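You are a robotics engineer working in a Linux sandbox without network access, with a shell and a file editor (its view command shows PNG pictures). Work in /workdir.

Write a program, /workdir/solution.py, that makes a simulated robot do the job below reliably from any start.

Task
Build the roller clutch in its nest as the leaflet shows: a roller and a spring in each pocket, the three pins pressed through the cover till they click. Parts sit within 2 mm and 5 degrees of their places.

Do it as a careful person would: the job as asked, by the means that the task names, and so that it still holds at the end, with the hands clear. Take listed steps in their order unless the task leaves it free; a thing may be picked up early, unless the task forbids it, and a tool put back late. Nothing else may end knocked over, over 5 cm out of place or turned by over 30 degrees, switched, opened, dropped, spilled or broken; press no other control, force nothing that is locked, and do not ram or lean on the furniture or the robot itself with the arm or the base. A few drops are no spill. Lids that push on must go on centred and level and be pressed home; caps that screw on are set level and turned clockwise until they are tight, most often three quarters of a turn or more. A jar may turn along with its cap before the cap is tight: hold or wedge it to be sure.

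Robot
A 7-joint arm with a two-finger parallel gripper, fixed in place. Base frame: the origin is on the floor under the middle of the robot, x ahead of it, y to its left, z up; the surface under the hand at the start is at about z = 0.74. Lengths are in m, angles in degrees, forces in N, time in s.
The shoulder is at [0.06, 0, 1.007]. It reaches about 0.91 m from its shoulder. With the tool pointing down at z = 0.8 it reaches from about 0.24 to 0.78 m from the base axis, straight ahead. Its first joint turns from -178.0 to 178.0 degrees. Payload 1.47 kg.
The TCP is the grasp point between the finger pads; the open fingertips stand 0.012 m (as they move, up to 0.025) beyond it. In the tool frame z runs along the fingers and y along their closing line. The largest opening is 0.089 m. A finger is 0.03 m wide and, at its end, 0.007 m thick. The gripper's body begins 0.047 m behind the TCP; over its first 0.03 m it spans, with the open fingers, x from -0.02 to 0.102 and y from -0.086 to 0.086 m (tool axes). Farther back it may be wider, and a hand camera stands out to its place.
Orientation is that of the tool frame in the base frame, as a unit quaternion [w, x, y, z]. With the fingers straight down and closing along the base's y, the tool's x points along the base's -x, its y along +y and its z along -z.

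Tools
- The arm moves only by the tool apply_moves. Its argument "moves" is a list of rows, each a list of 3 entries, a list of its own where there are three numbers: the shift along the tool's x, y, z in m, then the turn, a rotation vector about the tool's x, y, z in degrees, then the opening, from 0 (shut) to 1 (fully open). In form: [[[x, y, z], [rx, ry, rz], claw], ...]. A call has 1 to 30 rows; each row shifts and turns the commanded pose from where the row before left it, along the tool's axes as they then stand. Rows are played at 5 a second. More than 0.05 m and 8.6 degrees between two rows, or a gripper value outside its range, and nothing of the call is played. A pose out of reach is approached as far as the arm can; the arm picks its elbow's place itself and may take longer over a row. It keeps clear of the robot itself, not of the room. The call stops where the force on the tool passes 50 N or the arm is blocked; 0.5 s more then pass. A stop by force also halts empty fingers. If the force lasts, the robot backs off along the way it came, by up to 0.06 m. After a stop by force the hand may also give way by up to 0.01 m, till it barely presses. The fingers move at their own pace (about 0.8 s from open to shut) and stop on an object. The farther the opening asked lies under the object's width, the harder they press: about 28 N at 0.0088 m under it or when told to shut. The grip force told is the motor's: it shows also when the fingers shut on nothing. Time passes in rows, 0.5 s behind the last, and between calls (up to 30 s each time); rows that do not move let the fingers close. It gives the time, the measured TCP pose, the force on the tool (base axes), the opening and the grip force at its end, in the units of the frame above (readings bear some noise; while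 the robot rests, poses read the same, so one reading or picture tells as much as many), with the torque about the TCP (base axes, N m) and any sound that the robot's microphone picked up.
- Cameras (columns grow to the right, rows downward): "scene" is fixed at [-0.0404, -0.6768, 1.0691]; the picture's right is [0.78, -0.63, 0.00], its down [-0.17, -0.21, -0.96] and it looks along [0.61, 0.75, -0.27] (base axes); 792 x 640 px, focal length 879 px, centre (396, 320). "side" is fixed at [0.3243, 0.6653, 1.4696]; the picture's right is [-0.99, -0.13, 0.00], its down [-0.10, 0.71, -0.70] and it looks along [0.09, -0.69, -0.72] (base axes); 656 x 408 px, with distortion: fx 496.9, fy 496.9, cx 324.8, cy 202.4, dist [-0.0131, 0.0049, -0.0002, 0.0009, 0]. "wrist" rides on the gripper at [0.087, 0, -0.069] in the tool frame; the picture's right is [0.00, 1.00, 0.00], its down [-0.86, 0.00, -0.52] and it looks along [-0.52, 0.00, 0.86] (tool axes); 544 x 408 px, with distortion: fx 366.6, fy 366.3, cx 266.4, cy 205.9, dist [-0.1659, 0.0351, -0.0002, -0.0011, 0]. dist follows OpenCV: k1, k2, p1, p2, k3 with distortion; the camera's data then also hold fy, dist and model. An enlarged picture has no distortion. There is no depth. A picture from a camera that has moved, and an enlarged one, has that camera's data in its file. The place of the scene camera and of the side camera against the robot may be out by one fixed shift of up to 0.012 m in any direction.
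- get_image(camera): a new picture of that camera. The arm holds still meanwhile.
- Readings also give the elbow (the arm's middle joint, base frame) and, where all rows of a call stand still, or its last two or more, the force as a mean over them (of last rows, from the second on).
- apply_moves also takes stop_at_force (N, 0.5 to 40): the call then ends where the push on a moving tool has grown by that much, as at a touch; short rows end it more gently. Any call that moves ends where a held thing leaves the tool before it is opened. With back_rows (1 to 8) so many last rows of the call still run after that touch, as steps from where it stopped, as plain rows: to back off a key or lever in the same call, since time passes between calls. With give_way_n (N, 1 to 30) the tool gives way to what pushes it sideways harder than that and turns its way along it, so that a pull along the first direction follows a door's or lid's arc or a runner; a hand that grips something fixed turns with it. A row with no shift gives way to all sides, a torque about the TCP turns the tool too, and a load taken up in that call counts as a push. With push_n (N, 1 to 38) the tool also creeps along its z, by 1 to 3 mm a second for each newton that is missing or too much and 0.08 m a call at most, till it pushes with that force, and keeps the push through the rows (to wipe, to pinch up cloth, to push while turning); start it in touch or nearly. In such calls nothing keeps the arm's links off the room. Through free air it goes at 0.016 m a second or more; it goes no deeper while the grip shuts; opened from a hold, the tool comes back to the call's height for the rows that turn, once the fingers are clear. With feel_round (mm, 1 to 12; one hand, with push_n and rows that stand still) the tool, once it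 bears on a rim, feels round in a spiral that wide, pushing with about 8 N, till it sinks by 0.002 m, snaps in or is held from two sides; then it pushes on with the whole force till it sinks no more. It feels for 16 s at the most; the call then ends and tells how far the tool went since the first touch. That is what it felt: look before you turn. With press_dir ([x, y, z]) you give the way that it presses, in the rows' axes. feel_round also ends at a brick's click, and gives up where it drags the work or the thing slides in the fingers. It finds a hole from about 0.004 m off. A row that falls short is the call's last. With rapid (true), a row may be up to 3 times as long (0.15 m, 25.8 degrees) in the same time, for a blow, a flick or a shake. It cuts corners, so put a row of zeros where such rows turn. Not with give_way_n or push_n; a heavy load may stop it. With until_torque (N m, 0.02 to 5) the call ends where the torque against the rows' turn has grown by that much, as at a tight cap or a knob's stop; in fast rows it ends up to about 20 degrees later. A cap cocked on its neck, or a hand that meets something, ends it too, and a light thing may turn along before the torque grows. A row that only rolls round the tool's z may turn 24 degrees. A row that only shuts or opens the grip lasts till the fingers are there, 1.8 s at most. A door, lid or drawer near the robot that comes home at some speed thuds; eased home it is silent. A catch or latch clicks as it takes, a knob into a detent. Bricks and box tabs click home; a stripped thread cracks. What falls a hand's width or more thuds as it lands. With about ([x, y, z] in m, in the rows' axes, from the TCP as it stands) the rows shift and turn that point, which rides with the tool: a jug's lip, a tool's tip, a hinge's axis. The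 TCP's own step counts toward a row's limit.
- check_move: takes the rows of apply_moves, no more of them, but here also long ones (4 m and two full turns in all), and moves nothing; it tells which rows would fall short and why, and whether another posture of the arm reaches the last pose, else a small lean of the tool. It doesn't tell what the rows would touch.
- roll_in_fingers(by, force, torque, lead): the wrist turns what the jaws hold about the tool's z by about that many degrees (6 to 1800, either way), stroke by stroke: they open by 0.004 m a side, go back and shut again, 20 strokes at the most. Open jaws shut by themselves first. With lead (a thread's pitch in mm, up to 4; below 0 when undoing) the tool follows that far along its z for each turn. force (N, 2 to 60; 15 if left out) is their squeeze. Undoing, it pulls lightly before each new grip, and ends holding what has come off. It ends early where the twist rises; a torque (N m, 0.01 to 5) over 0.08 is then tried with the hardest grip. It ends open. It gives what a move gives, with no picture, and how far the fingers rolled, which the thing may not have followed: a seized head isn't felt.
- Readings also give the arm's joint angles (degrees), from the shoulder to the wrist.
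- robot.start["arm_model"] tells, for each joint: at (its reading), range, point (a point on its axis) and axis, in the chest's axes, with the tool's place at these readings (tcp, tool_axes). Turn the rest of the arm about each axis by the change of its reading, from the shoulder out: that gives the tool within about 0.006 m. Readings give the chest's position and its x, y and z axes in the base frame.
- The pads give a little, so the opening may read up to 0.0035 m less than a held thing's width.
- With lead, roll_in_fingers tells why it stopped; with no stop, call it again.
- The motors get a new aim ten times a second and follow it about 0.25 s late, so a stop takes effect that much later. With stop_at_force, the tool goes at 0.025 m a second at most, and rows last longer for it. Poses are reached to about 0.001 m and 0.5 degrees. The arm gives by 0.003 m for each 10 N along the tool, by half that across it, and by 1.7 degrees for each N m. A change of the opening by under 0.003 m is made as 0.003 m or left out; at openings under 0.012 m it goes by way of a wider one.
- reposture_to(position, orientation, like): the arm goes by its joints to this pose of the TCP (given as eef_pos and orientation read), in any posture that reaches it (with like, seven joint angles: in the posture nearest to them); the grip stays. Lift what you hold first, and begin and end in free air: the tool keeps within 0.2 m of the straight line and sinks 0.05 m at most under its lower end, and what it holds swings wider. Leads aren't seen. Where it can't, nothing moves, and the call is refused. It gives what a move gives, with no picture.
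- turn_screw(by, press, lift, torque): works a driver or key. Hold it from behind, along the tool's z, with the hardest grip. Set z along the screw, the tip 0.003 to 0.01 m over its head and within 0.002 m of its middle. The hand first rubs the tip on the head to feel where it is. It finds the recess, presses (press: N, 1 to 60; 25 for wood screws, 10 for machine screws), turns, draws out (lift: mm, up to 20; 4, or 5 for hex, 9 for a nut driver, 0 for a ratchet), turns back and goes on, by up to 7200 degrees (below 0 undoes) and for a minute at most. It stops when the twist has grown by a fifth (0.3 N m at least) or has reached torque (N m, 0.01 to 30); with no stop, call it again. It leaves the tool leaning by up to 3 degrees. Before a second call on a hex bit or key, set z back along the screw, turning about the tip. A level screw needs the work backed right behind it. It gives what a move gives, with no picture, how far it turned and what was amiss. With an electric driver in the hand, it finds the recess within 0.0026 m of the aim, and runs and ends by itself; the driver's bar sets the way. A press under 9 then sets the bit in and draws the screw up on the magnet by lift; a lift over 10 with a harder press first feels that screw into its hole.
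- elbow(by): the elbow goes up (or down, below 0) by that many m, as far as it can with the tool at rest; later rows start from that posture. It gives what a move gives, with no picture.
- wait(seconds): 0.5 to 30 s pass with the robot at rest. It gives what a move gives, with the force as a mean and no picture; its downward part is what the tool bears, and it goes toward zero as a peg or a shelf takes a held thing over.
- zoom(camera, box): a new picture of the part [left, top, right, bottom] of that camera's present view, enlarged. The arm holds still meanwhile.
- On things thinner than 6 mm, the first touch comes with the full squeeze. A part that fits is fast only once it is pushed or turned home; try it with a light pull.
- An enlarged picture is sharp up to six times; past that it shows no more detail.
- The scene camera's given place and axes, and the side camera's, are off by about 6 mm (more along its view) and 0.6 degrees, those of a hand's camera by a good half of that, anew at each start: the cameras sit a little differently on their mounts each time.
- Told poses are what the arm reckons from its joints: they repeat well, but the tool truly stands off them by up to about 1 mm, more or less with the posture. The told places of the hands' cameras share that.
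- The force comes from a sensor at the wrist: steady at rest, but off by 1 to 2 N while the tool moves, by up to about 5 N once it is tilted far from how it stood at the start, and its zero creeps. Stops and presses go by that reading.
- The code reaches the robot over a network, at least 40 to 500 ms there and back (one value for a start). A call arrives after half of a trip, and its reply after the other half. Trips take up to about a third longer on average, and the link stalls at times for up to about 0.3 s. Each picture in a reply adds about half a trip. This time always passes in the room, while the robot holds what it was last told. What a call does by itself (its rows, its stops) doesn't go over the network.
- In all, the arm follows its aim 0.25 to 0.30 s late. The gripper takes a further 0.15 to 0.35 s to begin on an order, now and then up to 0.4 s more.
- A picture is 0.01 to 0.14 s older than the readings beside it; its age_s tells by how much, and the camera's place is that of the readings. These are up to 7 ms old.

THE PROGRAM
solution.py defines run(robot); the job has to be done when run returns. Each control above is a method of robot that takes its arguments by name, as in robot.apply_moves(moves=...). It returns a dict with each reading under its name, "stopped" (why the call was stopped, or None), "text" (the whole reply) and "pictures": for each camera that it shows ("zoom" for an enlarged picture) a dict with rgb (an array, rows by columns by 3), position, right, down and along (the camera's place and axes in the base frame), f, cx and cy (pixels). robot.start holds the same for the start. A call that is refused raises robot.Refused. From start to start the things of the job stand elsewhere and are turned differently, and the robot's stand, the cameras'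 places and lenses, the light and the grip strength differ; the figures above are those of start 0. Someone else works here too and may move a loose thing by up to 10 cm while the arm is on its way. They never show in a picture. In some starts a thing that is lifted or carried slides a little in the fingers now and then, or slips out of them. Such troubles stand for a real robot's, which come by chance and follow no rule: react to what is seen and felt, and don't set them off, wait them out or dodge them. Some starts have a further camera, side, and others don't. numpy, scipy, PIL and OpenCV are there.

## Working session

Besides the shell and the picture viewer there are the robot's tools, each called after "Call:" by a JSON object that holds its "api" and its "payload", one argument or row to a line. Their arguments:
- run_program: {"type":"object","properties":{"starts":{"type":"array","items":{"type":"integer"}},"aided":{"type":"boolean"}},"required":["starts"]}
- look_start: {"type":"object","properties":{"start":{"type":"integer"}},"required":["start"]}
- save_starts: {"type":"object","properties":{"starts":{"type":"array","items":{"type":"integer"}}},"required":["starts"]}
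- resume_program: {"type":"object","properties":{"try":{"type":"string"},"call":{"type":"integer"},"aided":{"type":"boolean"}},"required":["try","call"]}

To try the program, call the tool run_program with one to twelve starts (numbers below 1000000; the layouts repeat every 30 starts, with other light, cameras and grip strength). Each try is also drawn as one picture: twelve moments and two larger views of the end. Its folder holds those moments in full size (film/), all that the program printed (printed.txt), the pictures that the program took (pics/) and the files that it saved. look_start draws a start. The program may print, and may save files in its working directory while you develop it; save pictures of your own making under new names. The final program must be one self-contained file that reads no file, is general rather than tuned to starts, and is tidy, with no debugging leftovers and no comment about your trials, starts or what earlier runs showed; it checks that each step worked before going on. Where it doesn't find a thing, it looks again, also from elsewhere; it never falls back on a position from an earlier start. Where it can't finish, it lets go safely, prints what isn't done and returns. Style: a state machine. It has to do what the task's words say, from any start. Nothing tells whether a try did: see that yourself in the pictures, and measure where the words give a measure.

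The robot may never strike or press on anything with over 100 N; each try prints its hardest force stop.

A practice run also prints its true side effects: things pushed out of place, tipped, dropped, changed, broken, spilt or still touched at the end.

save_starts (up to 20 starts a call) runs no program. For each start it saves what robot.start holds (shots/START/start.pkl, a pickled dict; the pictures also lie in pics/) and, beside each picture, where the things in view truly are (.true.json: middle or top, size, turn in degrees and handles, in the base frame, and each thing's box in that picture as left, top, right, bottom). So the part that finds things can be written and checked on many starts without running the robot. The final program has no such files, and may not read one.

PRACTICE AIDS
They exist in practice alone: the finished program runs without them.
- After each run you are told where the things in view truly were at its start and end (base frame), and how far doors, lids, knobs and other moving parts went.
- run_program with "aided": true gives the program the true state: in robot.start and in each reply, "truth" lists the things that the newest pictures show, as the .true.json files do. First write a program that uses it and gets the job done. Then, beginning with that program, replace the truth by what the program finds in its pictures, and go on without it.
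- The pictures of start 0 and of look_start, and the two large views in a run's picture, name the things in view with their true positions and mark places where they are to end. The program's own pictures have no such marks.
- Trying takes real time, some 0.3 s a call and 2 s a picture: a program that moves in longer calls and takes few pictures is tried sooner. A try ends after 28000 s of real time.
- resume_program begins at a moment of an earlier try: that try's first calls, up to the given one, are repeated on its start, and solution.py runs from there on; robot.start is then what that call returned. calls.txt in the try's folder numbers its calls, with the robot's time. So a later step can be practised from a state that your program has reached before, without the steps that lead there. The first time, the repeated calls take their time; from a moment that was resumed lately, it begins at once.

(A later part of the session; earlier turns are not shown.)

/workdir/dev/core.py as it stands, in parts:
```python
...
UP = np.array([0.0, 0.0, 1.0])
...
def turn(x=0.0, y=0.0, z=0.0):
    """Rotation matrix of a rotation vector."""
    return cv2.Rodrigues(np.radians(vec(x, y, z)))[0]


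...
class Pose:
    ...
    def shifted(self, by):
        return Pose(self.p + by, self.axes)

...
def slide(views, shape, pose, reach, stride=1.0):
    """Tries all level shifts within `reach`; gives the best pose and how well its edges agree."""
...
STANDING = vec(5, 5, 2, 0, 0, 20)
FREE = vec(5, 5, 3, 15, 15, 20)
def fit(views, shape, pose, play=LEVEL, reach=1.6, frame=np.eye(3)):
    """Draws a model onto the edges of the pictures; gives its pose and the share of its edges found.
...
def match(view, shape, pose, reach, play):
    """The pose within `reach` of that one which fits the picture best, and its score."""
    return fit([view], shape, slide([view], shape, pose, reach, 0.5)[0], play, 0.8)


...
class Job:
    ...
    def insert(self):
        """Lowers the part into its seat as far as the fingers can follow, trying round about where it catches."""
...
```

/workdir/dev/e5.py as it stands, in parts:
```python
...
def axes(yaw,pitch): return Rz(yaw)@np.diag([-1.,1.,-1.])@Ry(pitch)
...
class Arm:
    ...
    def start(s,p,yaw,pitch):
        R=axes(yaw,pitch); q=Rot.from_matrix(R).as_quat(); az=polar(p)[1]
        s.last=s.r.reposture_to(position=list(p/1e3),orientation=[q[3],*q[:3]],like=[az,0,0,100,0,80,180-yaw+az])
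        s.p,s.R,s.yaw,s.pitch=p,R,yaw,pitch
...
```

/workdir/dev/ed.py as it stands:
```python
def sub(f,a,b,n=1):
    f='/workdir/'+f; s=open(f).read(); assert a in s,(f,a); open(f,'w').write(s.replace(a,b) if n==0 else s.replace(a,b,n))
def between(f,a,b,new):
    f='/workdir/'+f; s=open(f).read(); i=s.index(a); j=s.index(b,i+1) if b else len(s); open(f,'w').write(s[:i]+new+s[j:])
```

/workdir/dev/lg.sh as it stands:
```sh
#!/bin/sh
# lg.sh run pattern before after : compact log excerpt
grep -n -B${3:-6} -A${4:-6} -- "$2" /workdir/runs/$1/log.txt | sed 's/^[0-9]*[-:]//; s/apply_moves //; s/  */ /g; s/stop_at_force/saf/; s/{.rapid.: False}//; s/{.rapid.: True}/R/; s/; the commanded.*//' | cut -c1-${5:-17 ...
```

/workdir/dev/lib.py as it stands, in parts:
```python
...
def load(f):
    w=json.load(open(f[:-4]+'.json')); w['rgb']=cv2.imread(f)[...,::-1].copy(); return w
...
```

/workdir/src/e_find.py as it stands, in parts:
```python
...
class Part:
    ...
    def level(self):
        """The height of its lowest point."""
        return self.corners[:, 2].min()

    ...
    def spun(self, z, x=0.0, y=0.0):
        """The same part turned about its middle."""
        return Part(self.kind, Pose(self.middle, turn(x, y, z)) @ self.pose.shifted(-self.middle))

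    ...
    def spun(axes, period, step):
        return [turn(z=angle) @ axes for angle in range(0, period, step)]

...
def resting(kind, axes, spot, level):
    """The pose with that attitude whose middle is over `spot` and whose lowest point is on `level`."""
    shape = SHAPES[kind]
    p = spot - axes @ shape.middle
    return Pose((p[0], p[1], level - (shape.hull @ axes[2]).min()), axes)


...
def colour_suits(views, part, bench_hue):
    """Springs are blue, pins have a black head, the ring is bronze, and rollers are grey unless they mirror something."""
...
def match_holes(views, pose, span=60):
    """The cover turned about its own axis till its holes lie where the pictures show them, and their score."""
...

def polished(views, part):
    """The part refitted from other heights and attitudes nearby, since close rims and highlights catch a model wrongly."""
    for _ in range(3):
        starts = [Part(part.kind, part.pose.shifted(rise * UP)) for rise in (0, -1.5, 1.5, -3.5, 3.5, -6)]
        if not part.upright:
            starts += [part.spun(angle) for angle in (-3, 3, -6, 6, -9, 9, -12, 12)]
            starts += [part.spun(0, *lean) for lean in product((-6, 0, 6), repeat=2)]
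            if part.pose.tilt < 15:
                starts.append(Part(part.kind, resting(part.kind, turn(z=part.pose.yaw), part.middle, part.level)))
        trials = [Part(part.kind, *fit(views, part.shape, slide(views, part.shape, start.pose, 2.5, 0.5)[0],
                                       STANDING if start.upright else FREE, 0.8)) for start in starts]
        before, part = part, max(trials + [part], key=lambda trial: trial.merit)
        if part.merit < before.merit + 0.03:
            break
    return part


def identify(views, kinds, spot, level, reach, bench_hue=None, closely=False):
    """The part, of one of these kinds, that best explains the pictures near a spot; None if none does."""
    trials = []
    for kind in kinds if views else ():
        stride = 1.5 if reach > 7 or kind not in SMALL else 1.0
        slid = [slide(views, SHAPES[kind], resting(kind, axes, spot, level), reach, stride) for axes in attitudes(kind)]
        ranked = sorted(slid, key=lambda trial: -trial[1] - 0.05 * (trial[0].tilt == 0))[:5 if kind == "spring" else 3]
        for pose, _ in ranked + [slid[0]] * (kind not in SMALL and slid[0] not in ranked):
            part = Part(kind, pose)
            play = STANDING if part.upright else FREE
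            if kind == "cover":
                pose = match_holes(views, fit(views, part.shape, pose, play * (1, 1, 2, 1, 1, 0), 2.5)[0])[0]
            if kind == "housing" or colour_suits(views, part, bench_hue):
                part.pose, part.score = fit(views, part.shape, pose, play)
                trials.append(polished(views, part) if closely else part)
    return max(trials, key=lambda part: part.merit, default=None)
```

```bash
cd /workdir && python3 - <<'E'
import json,glob
for f in glob.glob('shots/26/pics/*side*.true.json')[:1]+glob.glob('shots/26/pics/*scene*.true.json')[:1]:
    d=json.load(open(f))
    for t in (d if isinstance(d,list) else d.get('things',d)):
        print({k:v for k,v in t.items() if k!='box'})
    break
E
grep -n "  parts" runs/028_start116/log.txt | head -3 | cut -c1-1200; sh dev/lg.sh 028_start116 "slipped" 22 6 170 | head -60
```

```text
{'name': 'clutch roller', 'centre': [0.758, 0.315, 0.749], 'size': [0.012, 0.012, 0.019], 'yaw': 9.0, 'tilt': 0, 'foot_top_z': [0.74, 0.759]}
{'name': 'accordion spring', 'centre': [0.442, 0.131, 0.749], 'size': [0.011, 0.009, 0.019], 'yaw': -173.0, 'tilt': 0, 'foot_top_z': [0.74, 0.759]}
{'name': 'clutch roller', 'centre': [0.721, 0.15, 0.749], 'size': [0.012, 0.012, 0.019], 'yaw': -65.0, 'tilt': 0, 'foot_top_z': [0.74, 0.759]}
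{'name': 'accordion spring', 'centre': [0.741, 0.233, 0.749], 'size': [0.011, 0.009, 0.019], 'yaw': 25.0, 'tilt': 0, 'foot_top_z': [0.74, 0.759]}
{'name': 'clutch roller', 'centre': [0.764, 0.427, 0.749], 'size': [0.012, 0.012, 0.019], 'yaw': -113.0, 'tilt': 0, 'foot_top_z': [0.74, 0.759]}
{'name': 'accordion spring', 'centre': [0.735, 0.061, 0.749], 'size': [0.011, 0.009, 0.019], 'yaw': -36.0, 'tilt': 0, 'foot_top_z': [0.74, 0.759]}
{'name': 'clutch roller', 'centre': [0.467, 0.097, 0.749], 'size': [0.012, 0.012, 0.019], 'yaw': -41.0, 'tilt': 0, 'foot_top_z': [0.74, 0.759]}
{'name': 'accordion spring', 'centre': [0.424, 0.346, 0.749], 'size': [0.011, 0.009, 0.019], 'yaw': 61.0, 'tilt': 0, 'foot_top_z': [0.74, 0.759]}
{'name': 'clutch roller', 'centre': [0.558, 0.019, 0.749], 'size': [0.012, 0.012, 0.019], 'yaw': -79.0, 'tilt': 0, 'foot_top_z': [0.74, 0.759]}
{'name': 'accordion spring', 'centre': [0.76, 0.131, 0.749], 'size': [0.011, 0.009, 0.019], 'yaw': -148.0, 'tilt': 0, 'foot_top_z': [0.74, 0.759]}
{'name': 'clutch roller', 'centre': [0.504, 0.1, 0.749], 'size': [0.012, 0.012, 0.019], 'yaw': -144.0, 'tilt': 0, 'foot_top_z': [0.74, 0.759]}
{'name': 'accordion spring', 'centre': [0.482, 0.207, 0.749], 'size': [0.011, 0.009, 0.019], 'yaw': 0.0, 'tilt': 0, 'foot_top_z': [0.74, 0.759]}
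{'name': 'bronze thrust ring', 'centre': [0.475, -0.169, 0.744], 'size': [0.048, 0.048, 0.008], 'yaw': -115.0, 'tilt': 0, 'foot_top_z': [0.74, 0.748]}
{'name': 'inner race', 'centre': [0.748, -0.123, 0.757], 'size': [0.048, 0.048, 0.034], 'yaw': -174.0, 'tilt': 0, 'foot_top_z': [0.74, 0.774]}
{'name': 'clutch cover', 'centre': [0.398, -0.043, 0.748], 'size': [0.1, 0.098, 0.017], 'yaw': 97.0, 'tilt': 0, 'foot_top_z': [0.74, 0.757]}
{'name': 'locking pin', 'centre': [0.485, -0.272, 0.752], 'size': [0.012, 0.012, 0.025], 'yaw': 166.0, 'tilt': 0, 'foot_top_z': [0.74, 0.765]}
37:  parts cover [398.1 -42.4   9.7] y14 t0 s0.36 | race [ 747.8 -122.7   17.6] y-0 t0 s0.41 | race [568.8 526.5  22.8] y180 t93 s0.31 | ring [ 472.9 -168.4    4.8] y-0 t0 s0.56 | spring [759.1 127.8   8.3] y33 t0 s0.46 | spring [482.8 206.6  12.3] y3 t0 s0.44 | spring [443.  131.4  11.5] y4 t0 s0.44 | pin [ 646.3 -109.2   13. ] y0 t0 s0.43 | roller [764.6 425.4   9. ] y0 t0 s0.43 | spring [423.6 345.3  10. ] y62 t0 s0.43 | spring [742.4 233.1  10.8] y20 t0 s0.43 | roller [757.6 313.8   8.6] y-0 t0 s0.39 | roller [465.9  96.8   8.8] y-0 t0 s0.39 | pin [ 483.  -271.1   13.2] y-0 t0 s0.39 | roller [720.2 148.4   9.1] y0 t0 s0.36 | roller [556.   18.5   9.6] y-0 t0 s0.34 | pin [677.1  31.7  12.6] y-0 t0 s0.33 | spring [734.3  60.6   9. ] y126 t0m s0.33 | roller [503.3 100.2  10.2] y0 t0 s0.30
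82:  parts cover [397.4 -42.3   9. ] y14 t0 s0.39 | race [ 747.9 -123.3   17. ] y-0 t0 s0.39 | ring [ 541.5 -135.6    4.2] y0 t0 s0.56 | pin [ 483.2 -271.6   11.9] y-0 t0 s0.66 | spring [757.7 129.4  10.3] y31 t0 s0.54 | spring [423.3 345.3  10. ] y59 t0 s0.50 | spring [742.4 233.1  10.9] y20 t0 s0.50 | spring [442.7 131.4  11.8] y8 t0 s0.50 | spring [482.8 207.5  10.7] y-2 t0 s0.48 | pin [ 646.1 -109.4   12.9] y0 t0 s0.47 | roller [467.2  97.6   9.7] y-0 t0 s0.44 | roller [763.3 425.5  10.4] y-0 t0 s0.41 | roller [503.2 100.6   9.1] y0 t0 s0.37 | roller [756.8 313.    8.9] y0 t0 s0.36 | roller [719.9 148.3   8.7] y0 t0 s0.35 | spring [733.4  59.4   8.6] y126 t0 s0.33 | roller [557.1  20.    9.3] y0 t0 s0.31
369:  parts cover [398.2 -42.8   9.9] y15 t0 s0.36 | spring [442.9 131.7  11. ] y9 t0 s0.59 | spring [789.  177.8   4.2] y-49 t92 s0.56 | pin [ 482.6 -271.5   12. ] y-0 t0 s0.52 | spring [732.8  59.2   8.6] y141 t0 s0.51 | spring [482.9 206.3  12.7] y1 t0 s0.47 | spring [738.9 231.8  10.4] y26 t0 s0.46 | spring [424.9 346.8   9.8] y48 t0m s0.44 | roller [787.7 125.3   7.1] y178 t95 s0.43 | pin [ 648.2 -108.9   13.3] y0 t0 s0.39
 #327 t489.1 n3  p[650.5 100.8 85. ] e[ 0.3 0.1 -0.3] w12.0 F[0.2, -0.5, 0.2] J[38, 39, -35, 93, 26, 55, 23] 
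 #328 t492.6 n14 {'saf': 4} p[650.6 100.9 70.1] e[ 0.4 0.2 -0. ] w12.0 F[0.3, -0.5, 0.5] J[37, 40, -35, 94, 27, 54, 23] 
 #329 t493.8 n3 p[650.6 100.9 70.2] e[0.4 0.2 0.1] w12.0 F[0.2, -0.7, 0.4] J[37, 40, -35, 94, 27, 54, 23] 
 #330 t495.6 n3 p[650.7 100.9 70.2] e[0.5 0.2 0.1] w12.7 F[0.2, -0.4, 0.5] J[37, 40, -35, 94, 27, 54, 23] 
 #331 t497.1 n3 p[650.7 100.9 70.2] e[0.5 0.2 0.1] w18.7 F[0.2, -0.5, 0.7] J[37, 40, -35, 94, 27, 54, 23] 
 #332 t498.2 n2  p[649.5 100.8 91.3] e[-0.7 0.1 -0.3] w18.7 F[0.2, -0.4, 0.4] J[38, 38, -35, 93, 26, 56, 24] 
 reached 31.3 offset [0. 0.] slant 0
check #332 roller6
 #333 t500.1 n6 R p[566.1 149.7 109.9] e[ 0.2 -0.5 -0.2] w26.0 F[0.7, -0.7, 0.6] J[74, 23, -55, 125, 7, 29, 47] 
 housing [617.54 118.71] yaw89.35 z0.6 s0.65
 seat roller6 1 d[-0.3 1. 0. ] y0.0 s0.72 true[-1.2 2.6 -0.5] y-19 t0
approach #335 roller7
 #336 t502.8 n7 R p[489.4 19.8 73.5] e[ 0.5 -0.2 -0.2] w26.0 F[0.1, -0.6, 0.6] J[50, 10, -47, 136, 13, 36, -7] 
 #338 t505.1 n7 R p[533.7 20. 59.7] e[ 0.3 -0. 0.4] w26.0 F[0.2, -0.6, 0.7] J[45, 22, -43, 126, 24, 39, -14] 
 inspect roller [556.9 18.4 10.4] y0 t0 s0.61 foot 0.9 moved [-0.2 -1.6 1.1] true[558. 19. 9.] y-79.0 t0
 grasp fit [564.35 18.42 38.72] tw-2 pitch0.0 c0.01 o22
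pick #339 roller7
 #340 t509.4 n7 R p[564.2 18. 48.4] e[-0.1 -0.4 -0.2] w22.1 F[0.2, -0.6, 0.4] J[40, 28, -39, 119, 27, 41, -17] 
 #341 t511.3 n6 {'saf': 4} p[564.4 18.2 39.4] e[ 0. -0.3 0.6] w22.1 F[0.1, -0.4, 0.5] J[39, 29, -38, 119, 28, 40, -17] 
 #342 t513.1 n3 p[564.4 18.3 39.5] e[ 0. -0.2 0.7] w12.0 F[0.1, -0.5, 0.9] J[39, 29, -38, 119, 28, 40, -17] 
carry #342 roller7
 #343 t517.2 n24  p[701.9 125.8 110. ] e[ 51.2 -11.5 14.5] w0.0 F[-0.2, -0.6, 0.1] J[31, 47, -31, 73, 24, 66, -28] stopped in row 18: the held thing left the tool
!! carry Mishap('the part slipped out of the fingers')
recover #343 roller7
 #344 t518.9 n3 p[701.8 125.7 109.9] e[-0.1 -0.1 -0.1] w7.9 F[0.2, -0.7, 0.3] J[31, 47, -31, 73, 24, 66, -28] 
 #345 t519.9 n2 p[701.9 124.8 150. ] e[-0. -1. -0.] w7.9 F[0.0, -0.3, 0.2] J[30, 45, -31, 70, 22, 70, -27] 
check #345 roller7
 #346 t521.5 n4 R p[564.2 91.2 110.5] e[-0.3 -0.1 0.3] w26.0 F[0.8, -0.2, 0.3] J[41, 10, -31, 133, 29, 21, -41] 
 housing [617.35 118.65] yaw89.26 z0.5 s0.62
```

```bash
cd /workdir && cat dev/o2.py | head -30; cat src/f_map.py | sed -n 60,150p
```

```text
import sys,os; sys.path.insert(0,'/workdir/dev')
from ortho import *
# o2.py z half run:k:x:y ...   ortho crop + height map
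z,half=float(sys.argv[1]),float(sys.argv[2]); ims=[]
for a in sys.argv[3:]:
    run,k,x,y=a.split(':'); k,x,y=int(k),float(x),float(y); T,H,view,S=surveys(run)
    V=[view(n) for n in S[0]]; b=Bench(H,V); b.learn(V); b.settle(find_large_parts(V,b,['cover','race','ring'],[]))
    if k: V=[view(n) for n in S[k]]; b.learn(V); b.settle([])
    im,G=ortho(V,z=z,res=half/190,y=(y-half,y+half),x=(x-half,x+half))
    h=b.heights[cell_of(G)]; hm=cv2.applyColorMap(np.uint8(np.clip(h*3.2,0,255)),cv2.COLORMAP_JET); hm[h==0]=0
    ims+=[im,cv2.addWeighted(im,.7,hm,.4,0)]
from mont import mont
mont(ims,'/workdir/pics/b.png',4,380)
    return cv2.getStructuringElement(cv2.MORPH_ELLIPSE, (size, size))


def grown(mask, by):
    return cv2.dilate(mask.astype(np.uint8), disc(by)) > 0


def shrunk(mask, by):
    return ~grown(~mask, by)


def blocks(mask, side):
    """Those pieces of a mask that squares of this side fit into."""
    size = 2 * int(side / CELL / 2) + 1
    return cv2.morphologyEx(mask.astype(np.uint8), cv2.MORPH_OPEN, np.ones((size, size), np.uint8)) > 0


def find_leaflet(views, housing, half_width):
    """The middle of the leaflet's lower edge, a straight step from the bench to brighter paper; far off if none is seen."""
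    seen, step = np.zeros(CELLS, bool), np.zeros(CELLS, bool)
    for view in views:
        light, shown = view.on_map(np.float32(view.light), 0), shrunk(view.laid_flat(True, 0), 8)
        seen |= shown
        sharp, lasting = (np.roll(light, -ahead, 0) - np.roll(light, back, 0) for ahead, back in ((1, 2), (4, 4)))
        step |= shown & (sharp > 0.2) & (lasting > 0.1)
    votes = np.float32(2 * step - 1) * (seen & (GRID[..., 0] > housing.p[0] + 85))
    trials = [(50, Pose((2000, 0, 0)))]
    for yaw in np.arange(-20, 20, 0.5):
        stroke = np.zeros((111, 221), np.float32)
        reach = np.int32(half_width / CELL * toward(yaw + 90)[1::-1])
        tally = cv2.filter2D(votes, -1, cv2.line(stroke, (110, 55) - reach, (110, 55) + reach, 1))
        trials.append((tally.max(), Pose(GRID.reshape(-1, 3)[tally.argmax()], turn(z=yaw))))
    return max(trials, key=lambda trial: trial[0])[1]


class Bench:
    """Where the bench top is bare, and how high the fixed things on it stand."""
    CONVEYOR_HEIGHT, BEARING_HEIGHT, POST_HEIGHT, GUARD_HEIGHT = 60.0, 30.0, 26.0, 240.0
    POST_CIRCLE, NEST_HALF_SIDE, LEAFLET_HALF_WIDTH, LEAFLET_SLOPE = 64.0, 74.0, 210.0, 1.75

    def __init__(self, housing, views):
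        self.housing = housing
        self.hue = np.median(np.float32([view.hue[::8, ::8] for view in views]).reshape(-1, 2), axis=0)
        self.zone = (np.abs(GRID[..., 1] - housing.p[1]) < 530) & (from_point(SHOULDER) < 890) & (GRID[..., 0] > 265)
        half, slope = self.LEAFLET_HALF_WIDTH, self.LEAFLET_SLOPE
        edge = find_leaflet(views, housing, half)
        behind, beside, _ = np.moveaxis(edge.inverse()(GRID), 2, 0)
        self.leaflet = (np.abs(beside) < half + 6) * (behind > -4) * np.clip(16 + slope * behind, 13, 265)
        self.sheet = edge([(x, y, slope * x) for x in range(8, 150, 10) for y in (-half, 0, half)])
        self.bare, self.wood, self.blue, self.brass, self.yellow = (np.zeros(CELLS, bool) for _ in range(5))
        self.heights = np.zeros(CELLS)

    def learn(self, views):
        """Sorts what the pictures show by hue: bare bench, the trays, the nest's posts and the conveyor's end plate."""
        for view in views:
            view.hide(self.sheet)
            greenness, blueness = cv2.split(cv2.blur(np.float32(view.hue) - self.hue, (5, 5)))
            bare = view.even & (np.abs(greenness) < 0.017) & (np.abs(blueness) < 0.04)
            self.bare |= view.laid_flat(cv2.morphologyEx(np.uint8(bare), cv2.MORPH_OPEN, np.ones((7, 7), np.uint8)) > 0, 0)
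            self.wood |= view.laid_flat((blueness < -0.25) & (blueness > -0.8), PLATE_TOP)
            self.blue |= view.laid_flat(blueness > 0.4, PLATE_TOP)
            self.brass |= view.laid_flat(blueness < -0.6, self.POST_HEIGHT)
            yellow = ndimage.binary_dilation((greenness > 0.22) & (blueness < -0.7), iterations=3)
            self.yellow |= view.laid_flat(yellow, 3) & view.laid_flat(yellow, self.CONVEYOR_HEIGHT - 10)

    def settle(self, parts):
        """Works out the heights, leaving out these large loose parts."""
        for part in parts:
            if part.pose.tilt < 6 and part.level < 5:
                self.bare |= from_point(part.pose.p) < part.shape.radius + 3
        self.bare &= (self.leaflet == 0) & (np.abs(GRID - self.housing.p).max(2) > self.NEST_HALF_SIDE)
        end_plate = ndimage.binary_opening(self.yellow & (GRID[..., 1] > self.housing.p[1]), np.ones((30, 1)))
        conveyor = np.maximum.accumulate(end_plate, axis=1)
        labels = ndimage.label(shrunk(self.bare & ~conveyor, 2))[0]
        bare = grown(labels == np.bincount(labels[labels > 0]).argmax(), 10) & self.bare
        before_plate = np.roll(conveyor, -4, axis=1) & ~conveyor
        taken = blocks(~bare & ~before_plate | conveyor, 30)
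        trays = grown(shrunk(grown(self.wood, 8), 20), 22)
        radius = from_point(self.housing.p)
        bearings = grown(shrunk(grown(self.blue & (radius > 110), 24), 44), 30)
        unknown = blocks(taken & ~trays & ~bearings & (radius > 102), 24)
        behind = unknown & (GRID[..., 0] > self.housing.p[0] + 100)
        depth = CELL * ndimage.distance_transform_edt(behind)
        guard = unknown & (GRID[..., 1] < self.housing.p[1] - 545) & (GRID[..., 0] < 330)
        layers = [(radius < 51, HOUSING_TOP), (grown(self.brass, 2) & (radius < self.POST_CIRCLE), self.POST_HEIGHT),
                  (conveyor, self.CONVEYOR_HEIGHT), (self.leaflet > 0, self.leaflet), (behind, np.minimum(13 + 2 * depth, 240)),
                  (guard, self.GUARD_HEIGHT), (unknown, self.CONVEYOR_HEIGHT), (taken & bearings, self.BEARING_HEIGHT),
                  (taken, PLATE_TOP)]
        self.heights = np.select(*map(list, zip(*layers)))

    def with_parts(self, parts):
```

```bash
cd /workdir && cat dev/dbg.py | sed -n 1,200p | cut -c1-220
```

```text
# ================= development logging
import time as _t, os as _os, sys as _sys, random as _random
_CFG=dict(drop=0,displace=0,drops=0,stop=99,mishaps=5)
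#CFG
np.set_printoptions(precision=2,suppress=True,linewidth=200)
_LOG=open('log.txt','w'); _N=[0]; _J=[None]; _T={}; _RNG=_random.Random(); _L={}
_NAMES={'clutch roller':'roller','accordion spring':'spring','bronze thrust ring':'ring','inner race':'race','clutch cover':'cover','locking pin':'pin'}
def _p(*a): print(*a,file=_LOG,flush=True)
def _draw(v,shape,pose,name):
    im=v.rgb[...,::-1].copy()
    for u in v.trace(shape,pose)[1]: cv2.circle(im,tuple(np.int32(u*16)),13,(0,0,255),-1,cv2.LINE_AA,4)
    cv2.imwrite(f'o{_N[0]:04d}_{name}.jpg',im)
def _things(o):
    t=o.get('truth') or []
    if isinstance(t,dict): t=t.get('things',[])
    return [(_NAMES[x['name']],np.array(x['centre'])*1e3-[0,0,740],x['yaw'],x['tilt']) for x in t if x['name'] in _NAMES]
class _R:
    def __init__(s,r): s.r=r; s.start=r.start; s.Refused=r.Refused; s.drops=0
    def __getattr__(s,k):
        def f(**kw):
            j=_J[0]; o=None
            if k=='apply_moves' and j.arm.gripped and s.drops<_CFG['drops'] and _L.pop('fresh',0):
                rows=kw['moves']; rate=_CFG['drop'].get(j.part.kind,0) if isinstance(_CFG['drop'],dict) else _CFG['drop']
                n=len(rows); rate*=_L.setdefault('n'+j.part.kind,0)<_CFG.get('each',9)
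                at=_RNG.randrange(int(n*_CFG.get('late',0.3)),n-1) if _RNG.random()<rate else None
                _L['n'+j.part.kind]+=at is not None
                if at is not None:
                    s.drops+=1; w=(j.arm.width+3.5)/89
                    cut=rows[:at]+[[r[0],r[1],w] for r in (rows[at:at+3]+[[[0,0,0],[0,0,0],0]]*3)[:4]]
                    o=dict(s.r.apply_moves(**{**kw,'moves':cut[:30]})); o['stopped']='INJECTED the held thing left the tool'
            if o is None: o=getattr(s.r,k)(**kw)
            _N[0]+=1
            if k=='zoom': _T['now']=_things(o); _T.setdefault('all',[]).extend(_T['now'])
            else:
                a=j.arm; p=1000*vec(*o['eef_pos'])-a.origin
                opt={x:y for x,y in kw.items() if x not in('moves','position','orientation','like')}
                extra=[x for x in o if x not in ('stops so far','stopped','text','clock','eef_pos','orientation','ft_force','ft_torque','grip_width','gripper_force','joint angles','elbow','chest position','chest axes','p
                _p(f"   #{_N[0]} t{o['clock']} {k} n{len(kw.get('moves',[]))} {opt or ''} p{np.round(p,1)} e{np.round(p-a.aim.p,1)} w{o['grip_width']*1e3:.1f} F{o['ft_force']} J{np.int32(o['joint angles']).tolist()}",(o[
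                if extra and k!='elbow': _p('  NOTE',_N[0],{x:o[x] for x in extra})
            return o
        return f
def _wrap(cls,name,after):
    g=getattr(cls,name)
    def f(*a,**k):
        r=g(*a,**k); after(r,*a,**k); return r
    f.__name__=name; setattr(cls,name,f)
def _locals(cls,name,after):
    """calls after(locals, result) when the method returns"""
    g=getattr(cls,name); code=g.__code__
    def f(*a,**k):
        box={}
        def prof(fr,ev,arg):
            if ev=='return' and fr.f_code is code: box.update(fr.f_locals)
        old=_sys.getprofile(); _sys.setprofile(prof)
        try: return g(*a,**k)
        finally:
            _sys.setprofile(old)
            try: after(box)
            except Exception as e: _p('  (log)',name,repr(e))
    f.__name__=name; setattr(cls,name,f)
def _state(name):
    g=getattr(Job,name)
    def f(s):
        _L['state']=name; _L['fresh']=name=='carry'
        if name=='approach' and _CFG.get('skip') and s.seat.kind in('roller','spring'):
            for x in s.seats[2:14]: x.filled=x.felt=True
            return s.choose
        _p(f"{name} #{_N[0]} {s.seat.kind}{s.seats.index(s.seat)}")
        if name=='survey': _T['all']=[]
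        if name=='approach' and s.seats.index(s.seat)>=_CFG['stop']: return s.finish
        try: return g(s)
        except Exception as e: _p('!!',name,repr(e)); raise
    f.__name__=name; setattr(Job,name,f)
def _d(p): return f'{p.kind} {np.round(p.middle,1)} y{p.pose.yaw:.0f} t{p.pose.tilt:.0f}{"m" if np.linalg.det(p.pose.axes)<0 else ""} s{p.score:.2f}'
def _near(kind,p):
    c=[t for t in _T.get('now',[]) if t[0]==kind and np.linalg.norm(t[1]-p)<14]
    return min(c,key=lambda t:np.linalg.norm(t[1]-p)) if c else None
def _surveyed(r,s):
    _p('  parts',' | '.join(_d(p) for p in s.parts if p.score>0.25))
    seen=[]
    for t in _T['all']:
        if any(np.linalg.norm(t[1]-q)<3 for q in seen): continue
        seen.append(t[1])
        if not any(p.kind==t[0] and np.linalg.norm(p.middle-t[1])<7 for p in s.parts+s.built()):
            _p(f'  MISSED {t[0]} {t[1]} r{apart(t[1],s.housing.p):.0f} y{t[2]} t{t[3]}')
_wrap(Job,'search_housing',_surveyed)
_wrap(Job,'survey',lambda r,s:_surveyed(r,s) if s.surveys==1 else 0)
_wrap(Job,'approach',lambda r,s:_p(f'  grasp {s.grasp.purpose} {s.grasp.p} tw{wrap(s.grasp.yaw-bearing(s.grasp.p)):.0f} pitch{s.grasp.pitch} c{s.grasp.cost:.2f} o{s.grasp.opening}') if r==s.pick else 0)
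def _sh(b):
    _p(f"  housing {b['self'].housing.p[:2]} yaw{b['self'].housing.yaw:.2f} z{b['pose'].p[2]:.1f} s{b['score']:.2f}")
_locals(Job,'locate_housing',_sh)
def _hd(b):
    s=b['self']; e=b['held']; h=b['tool'].inverse()@b['pose']; m=b['shape'].middle
    t=_near(s.part.kind,(s.arm.pose@e)(m)); tr=f" true{np.round(s.arm.pose.inverse()(t[1]+[0,0,740]-s.arm.origin)-e(m),1)} t{t[3]}" if t else ''
    _p(f"  held exp{e.p} dfoot{h.p-e.p} dmid{h(m)-e(m)} rot{Rotation.from_matrix(h.axes@e.axes.T).as_rotvec(degrees=True)} s{b['score']:.2f}{tr}"); _draw(b['view'],b['shape'],b['pose'],'held')
_locals(Job,'sight_held',_hd)
_locals(Job,'insert',lambda b:_p(f"  reached {b['reached']:.1f} offset {np.round(turn(z=-b['self'].housing.yaw-b['seat'].outward)@b['offset'],1)[:2]} slant {b['slant']}"))
def _li(b):
    s,seat,e=b['self'],b['seat'],b['error']; t=_near(seat.kind,b['pose'](SHAPES[seat.kind].middle))
    tr=f" true{np.round(b['place'].inverse()(t[1])-SHAPES[seat.kind].middle,1)} y{wrap(t[2]-b['place'].yaw,180 if seat.kind=='spring' else 120):.0f} t{t[3]}" if t else ''
    _p(f"  seat {seat.kind}{s.seats.index(seat)} {int(seat.filled)} d{np.round(e((0,0,19))-19*UP if seat.kind=='roller' else e.p,1)} y{e.yaw if seat.kind!='roller' else e.tilt:.1f} s{b['score']:.2f}{tr}")
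_locals(Job,'look_into',_li)
_locals(Job,'press',lambda b:_p(f"  proud {b['proud']:.1f} clicks {b['arm'].clicks}"))
_wrap(Job,'gauge',lambda r,s:_p(f'  origin {s.arm.origin}'))
_ta=Job.tool_at
def _tool_at(s,foot):
    p=_ta(s,foot)
    if s.seat.kind=='roller' and _CFG['displace']:
        t=_L.setdefault(id(s.seat),_RNG.uniform(1.5,9.3) if _RNG.random()<_CFG['displace'] else 0)
        p=p.shifted(t*toward(s.housing.yaw+s.seat.outward+90))
    return p
Job.tool_at=_tool_at
_id=identify
def identify(views,kinds,spot,level,reach,hue=None,closely=False):
    r=_id(views,kinds,spot,level,reach,hue,closely)
    if closely:
        t=_near(kinds[0],r.middle if r else spot)
        _p('  inspect' if reach==6 else '  wider',_d(r) if r else None,'foot',r.level.round(1) if r else '','moved',np.round(r.middle-spot,1) if r else '',f'true{t[1]} y{t[2]} t{t[3]}' if t else '')
        if r:
            for i,v in enumerate(views): _draw(v,r.shape,r.pose,f'part{i}')
    return r
_foh=find_on_housing
def find_on_housing(*a):
    r=_foh(*a); _p('  stray',_d(r)); return r
_cal=reconcile
def reconcile(v,p):
    r=_cal(v,p); _p('  calib',len(v),r[0].p,Rotation.from_matrix(r[0].axes).as_rotvec(degrees=True),r[1].p,r[1].yaw); return r
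for _n in ('find_housing','calibrate','survey','search_housing','approach','pick','set_down','carry','insert','press','nudge','check','recover','finish'): _state(_n)
def run(robot):
    import resource,traceback
    _RNG.seed(int(np.asarray(robot.start['pictures']['wrist']['rgb'],int).sum())+_CFG.get('seed',0))
    j=Job(_R(robot)); _J[0]=j; j.MOST_MISHAPS=_CFG['mishaps']
    try: j.run()
    except Exception: _p('CRASH',traceback.format_exc()); raise
    _p('cpu',round(_t.process_time()),'MB',resource.getrusage(0).ru_maxrss//1024,'done',sum(s.done for s in j.seats),'clock',j.arm.reply['clock'])
```

```bash
cd /workdir && cat dev/lib.py | head -50; grep -h "  held " runs/02[2-8]_*/log.txt | wc -l;  python3 - <<'E'
import re,glob,numpy as np
for f in sorted(glob.glob('/workdir/runs/0[12]*/log.txt')):
    L=open(f).read().split('\n'); st=''
    for l in L:
        m=re.match(r'(\w+) #(\d+) (\w+)',l)
        if m: st=l
        m=re.match(r'  held .*dfoot\[(.*?)\] dmid\[(.*?)\] rot\[(.*?)\] s(\S+) true\[(.*?)\] t(\S+)',l)
        if m:
            g=lambda s:np.array([float(x) for x in s.split()])
            rot=g(m[3]); 
            if abs(rot[1])>3.5 and f.split('/')[3]>='020': print(f.split('/')[3],st,'dmid',g(m[2]).round(1),'rot',rot.round(0),'s',m[4],'true',g(m[5]),'t',m[6])
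E
```

```text
import json,glob,cv2,numpy as np,pickle
def load(f):
    w=json.load(open(f[:-4]+'.json')); w['rgb']=cv2.imread(f)[...,::-1].copy(); return w
NAMES={'clutch roller':'roller','accordion spring':'spring','bronze thrust ring':'ring','inner race':'race','clutch cover':'cover','locking pin':'pin'}
def truth(s):
    T={}
    for f in glob.glob(f'/workdir/shots/{s%30}/pics/*.true.json'):
        for t in json.load(open(f))['things']:
            if t['name'] in NAMES: T[tuple(t['centre'])]=(NAMES[t['name']],np.array(t['centre'])*1e3-[0,0,740],t['yaw'],t['tilt'])
    return list(T.values())
def draw(v,shape,pose,im=None,col=(0,0,255)):
    im=v.rgb[...,::-1].copy() if im is None else im
    for u in v.trace(shape,pose)[1]: cv2.circle(im,tuple(np.int32(u*16)),14,col,-1,cv2.LINE_AA,4)
    return im
np.set_printoptions(precision=2,suppress=True,linewidth=150)
def pics(run):
    """call number -> picture file"""
    d=glob.glob(f'/workdir/runs/{run}')[0]
    calls=[int(l.split()[0]) for l in open(d+'/calls.txt') if l.split()[-1]=='zoom']
    files=sorted(glob.glob(d+'/pics/*_zoom.png'),key=lambda f:int(f.split('/')[-1].split('_')[0]))
    return dict(zip(calls,files))
def run_setup(run,core):
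    import re
    T=open(glob.glob(f'/workdir/runs/{run}')[0]+'/log.txt').read()
    g=re.search(r'calib \d+ \[(.*?)\] \[(.*?)\] \[(.*?)\] (\S+)',T); f=lambda s:np.array([float(x) for x in s.split()])
    err=core.Pose(f(g[1]),core.turn(*f(g[2]))); org=f(re.search(r'origin \[(.*?)\]',T)[1])
    H=core.Pose(f(g[3])*(1,1,0),core.turn(z=float(g[4]))); P=pics(run)
    def view(n):
        v=core.View(load(P[min(k for k in P if k>=n)]),err,org)
        for box in core.hand_boxes(26)[:6]: v.hide(v.tool(list(core.product(*zip(*box)))))
        return v
    return T,H,view
770
023_start26 set_down #140 roller3 dmid [-2.3 -0.4 -0.3] rot [ -0. -12.  -0.] s 0.64 true [ 1.1  0.3 -0.2] t 0
024_start24 set_down #310 spring9 dmid [-6.2  0.9  0.6] rot [ -0. -18.  -2.] s 0.35 true [ 1.3 -0.6 -2.7] t 2
025_start51 set_down #315 race1 dmid [-5.5  0.1  2.7] rot [  1. -25.  -2.] s 0.52 true [-5.8 -0.9  1.5] t 27
026_start43 set_down #234 race1 dmid [0.1 0.4 0.2] rot [  1. -29.  -0.] s 0.48 true [-1.2  0.5  0.9] t 91
026_start51 set_down #383 race1 dmid [1.3 0.5 1.3] rot [-0.  5. -0.] s 0.74 true [0.4 0.2 1.1] t 5
027_start67 set_down #307 roller3 dmid [-1.5  0.   0.1] rot [ -0. -11.  -0.] s 0.63 true [-0.  -0.2 -1.4] t 1
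027_start67 set_down #557 roller7 dmid [-2.4 -0.2  0.1] rot [  0. -17.   1.] s 0.52 true [-0.1 -0.1 -1. ] t 0
027_start67 set_down #800 spring9 dmid [ 0.   0.2 -0.4] rot [-1. -4.  1.] s 0.55 true [-0.7 -0.2 -0.5] t 3
027_start70 set_down #97 race1 dmid [-0.1  0.2  0.7] rot [ -0. -18.  -1.] s 0.38 true [-3.6  0.5  6. ] t 4
027_start70 set_down #210 race1 dmid [-10.3  -0.1   0.4] rot [  0. -34.   0.] s 0.62 true [-12.5  -0.4   0.2] t 38
027_start73 set_down #347 roller3 dmid [-2.  -0.2 -0.2] rot [  1. -13.   3.] s 0.60 true [-0.8  0.4  0.3] t 0
027_start73 set_down #939 spring11 dmid [-0.8  0.1 -0.4] rot [  0. -26.   0.] s 0.52 true [-0.7  0.2 -0.8] t 0
027_start81 set_down #677 spring13 dmid [-3.6  0.1 -2.6] rot [ 0. -7.  2.] s 0.76 true [-2.8 -0.7 -3.4] t 89
027_start81 set_down #696 spring13 dmid [-1.5 -0.6  0.8] rot [  0. -30.  -0.] s 0.59 true [-1.2  0.   0.7] t 90
027_start88 set_down #428 spring8 dmid [ 2.  -0.1  1. ] rot [-1. 10.  6.] s 0.57 true [ 1.8 -0.5 -0.6] t 0
028_start101 set_down #469 spring8 dmid [ 2.9 -0.4  0.7] rot [ 0. 11.  1.] s 0.31 true [0.2 0.1 1. ] t 1
028_start102 set_down #439 roller3 dmid [-1.  -0.3 -1.6] rot [-0. -9. -1.] s 0.74 true [-0.3  0.  -0.4] t 0
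028_start116 set_down #226 roller3 dmid [-2.3 -0.1 -0.2] rot [ -0. -12.  -1.] s 0.59 true [-0.4 -1.3 -0.6] t 0
028_start97 set_down #202 roller2 dmid [-1.9  0.5 -0.9] rot [ -0. -13.  -2.] s 0.59 true [ 0.  -0.3 -0.2] t 1
```

```bash
cd /workdir && cat dev/ed.py && python3 - <<'E'
import sys; sys.path.insert(0,'dev')
from ed import *
f='src/e_find.py'
between(f,'def polished(views, part):','def identify(','''def refitted(views, part, reach):
    """The part drawn onto the pictures' edges; one that comes out nearly upright is taken to stand level."""
    found = Part(part.kind, *fit(views, part.shape, part.pose, STANDING if part.upright else FREE, reach))
    if found.upright and not part.upright:
        axis = found.pose.axes[:, 2]
        return refitted(views, found.spun(0, *np.degrees(np.cross(axis, UP * np.sign(axis[2]))[:2])), reach)
    return found


def polished(views, part):
    """The part refitted from other heights and attitudes nearby, since close rims and highlights catch a model wrongly."""
    for _ in range(3):
        starts = [Part(part.kind, part.pose.shifted(rise * UP)) for rise in (0, -1.5, 1.5, -3.5, 3.5, -6)]
        if not part.upright:
            starts += [part.spun(angle) for angle in (-3, 3, -6, 6, -9, 9, -12, 12)]
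            starts += [part.spun(0, *lean) for lean in product((-6, 0, 6), repeat=2)]
            if part.pose.tilt < 15:
                starts.append(Part(part.kind, resting(part.kind, turn(z=part.pose.yaw), part.middle, part.level)))
        trials = [refitted(views, Part(part.kind, slide(views, part.shape, start.pose, 2.5, 0.5)[0]), 0.8) for start in starts]
        before, part = part, max(trials + [part], key=lambda trial: trial.merit)
        if part.merit < before.merit + 0.03:
            break
    return part


''')
sub(f,'''            part = Part(kind, pose)
            play = STANDING if part.upright else FREE
            if kind == "cover":
                pose = match_holes(views, fit(views, part.shape, pose, play * (1, 1, 2, 1, 1, 0), 2.5)[0])[0]
            if kind == "housing" or colour_suits(views, part, bench_hue):
                part.pose, part.score = fit(views, part.shape, pose, play)
                trials.append(polished(views, part) if closely else part)
''','''            part = Part(kind, pose)
            if kind == "cover":
                play = (STANDING if part.upright else FREE) * (1, 1, 2, 1, 1, 0)
                part.pose = match_holes(views, fit(views, part.shape, pose, play, 2.5)[0])[0].levelled
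            if kind == "housing" or colour_suits(views, part, bench_hue):
                part = refitted(views, part, 1.6)
                trials.append(polished(views, part) if closely else part)
''')
E
sed -n '/^def identify/,$p' src/e_find.py
```

```text
def sub(f,a,b,n=1):
    f='/workdir/'+f; s=open(f).read(); assert a in s,(f,a); open(f,'w').write(s.replace(a,b) if n==0 else s.replace(a,b,n))
def between(f,a,b,new):
    f='/workdir/'+f; s=open(f).read(); i=s.index(a); j=s.index(b,i+1) if b else len(s); open(f,'w').write(s[:i]+new+s[j:])
def identify(views, kinds, spot, level, reach, bench_hue=None, closely=False):
    """The part, of one of these kinds, that best explains the pictures near a spot; None if none does."""
    trials = []
    for kind in kinds if views else ():
        stride = 1.5 if reach > 7 or kind not in SMALL else 1.0
        slid = [slide(views, SHAPES[kind], resting(kind, axes, spot, level), reach, stride) for axes in attitudes(kind)]
        ranked = sorted(slid, key=lambda trial: -trial[1] - 0.05 * (trial[0].tilt == 0))[:5 if kind == "spring" else 3]
        for pose, _ in ranked + [slid[0]] * (kind not in SMALL and slid[0] not in ranked):
            part = Part(kind, pose)
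            if kind == "cover":
                play = (STANDING if part.upright else FREE) * (1, 1, 2, 1, 1, 0)
                part.pose = match_holes(views, fit(views, part.shape, pose, play, 2.5)[0])[0].levelled
            if kind == "housing" or colour_suits(views, part, bench_hue):
                part = refitted(views, part, 1.6)
                trials.append(polished(views, part) if closely else part)
    return max(trials, key=lambda part: part.merit, default=None)
```

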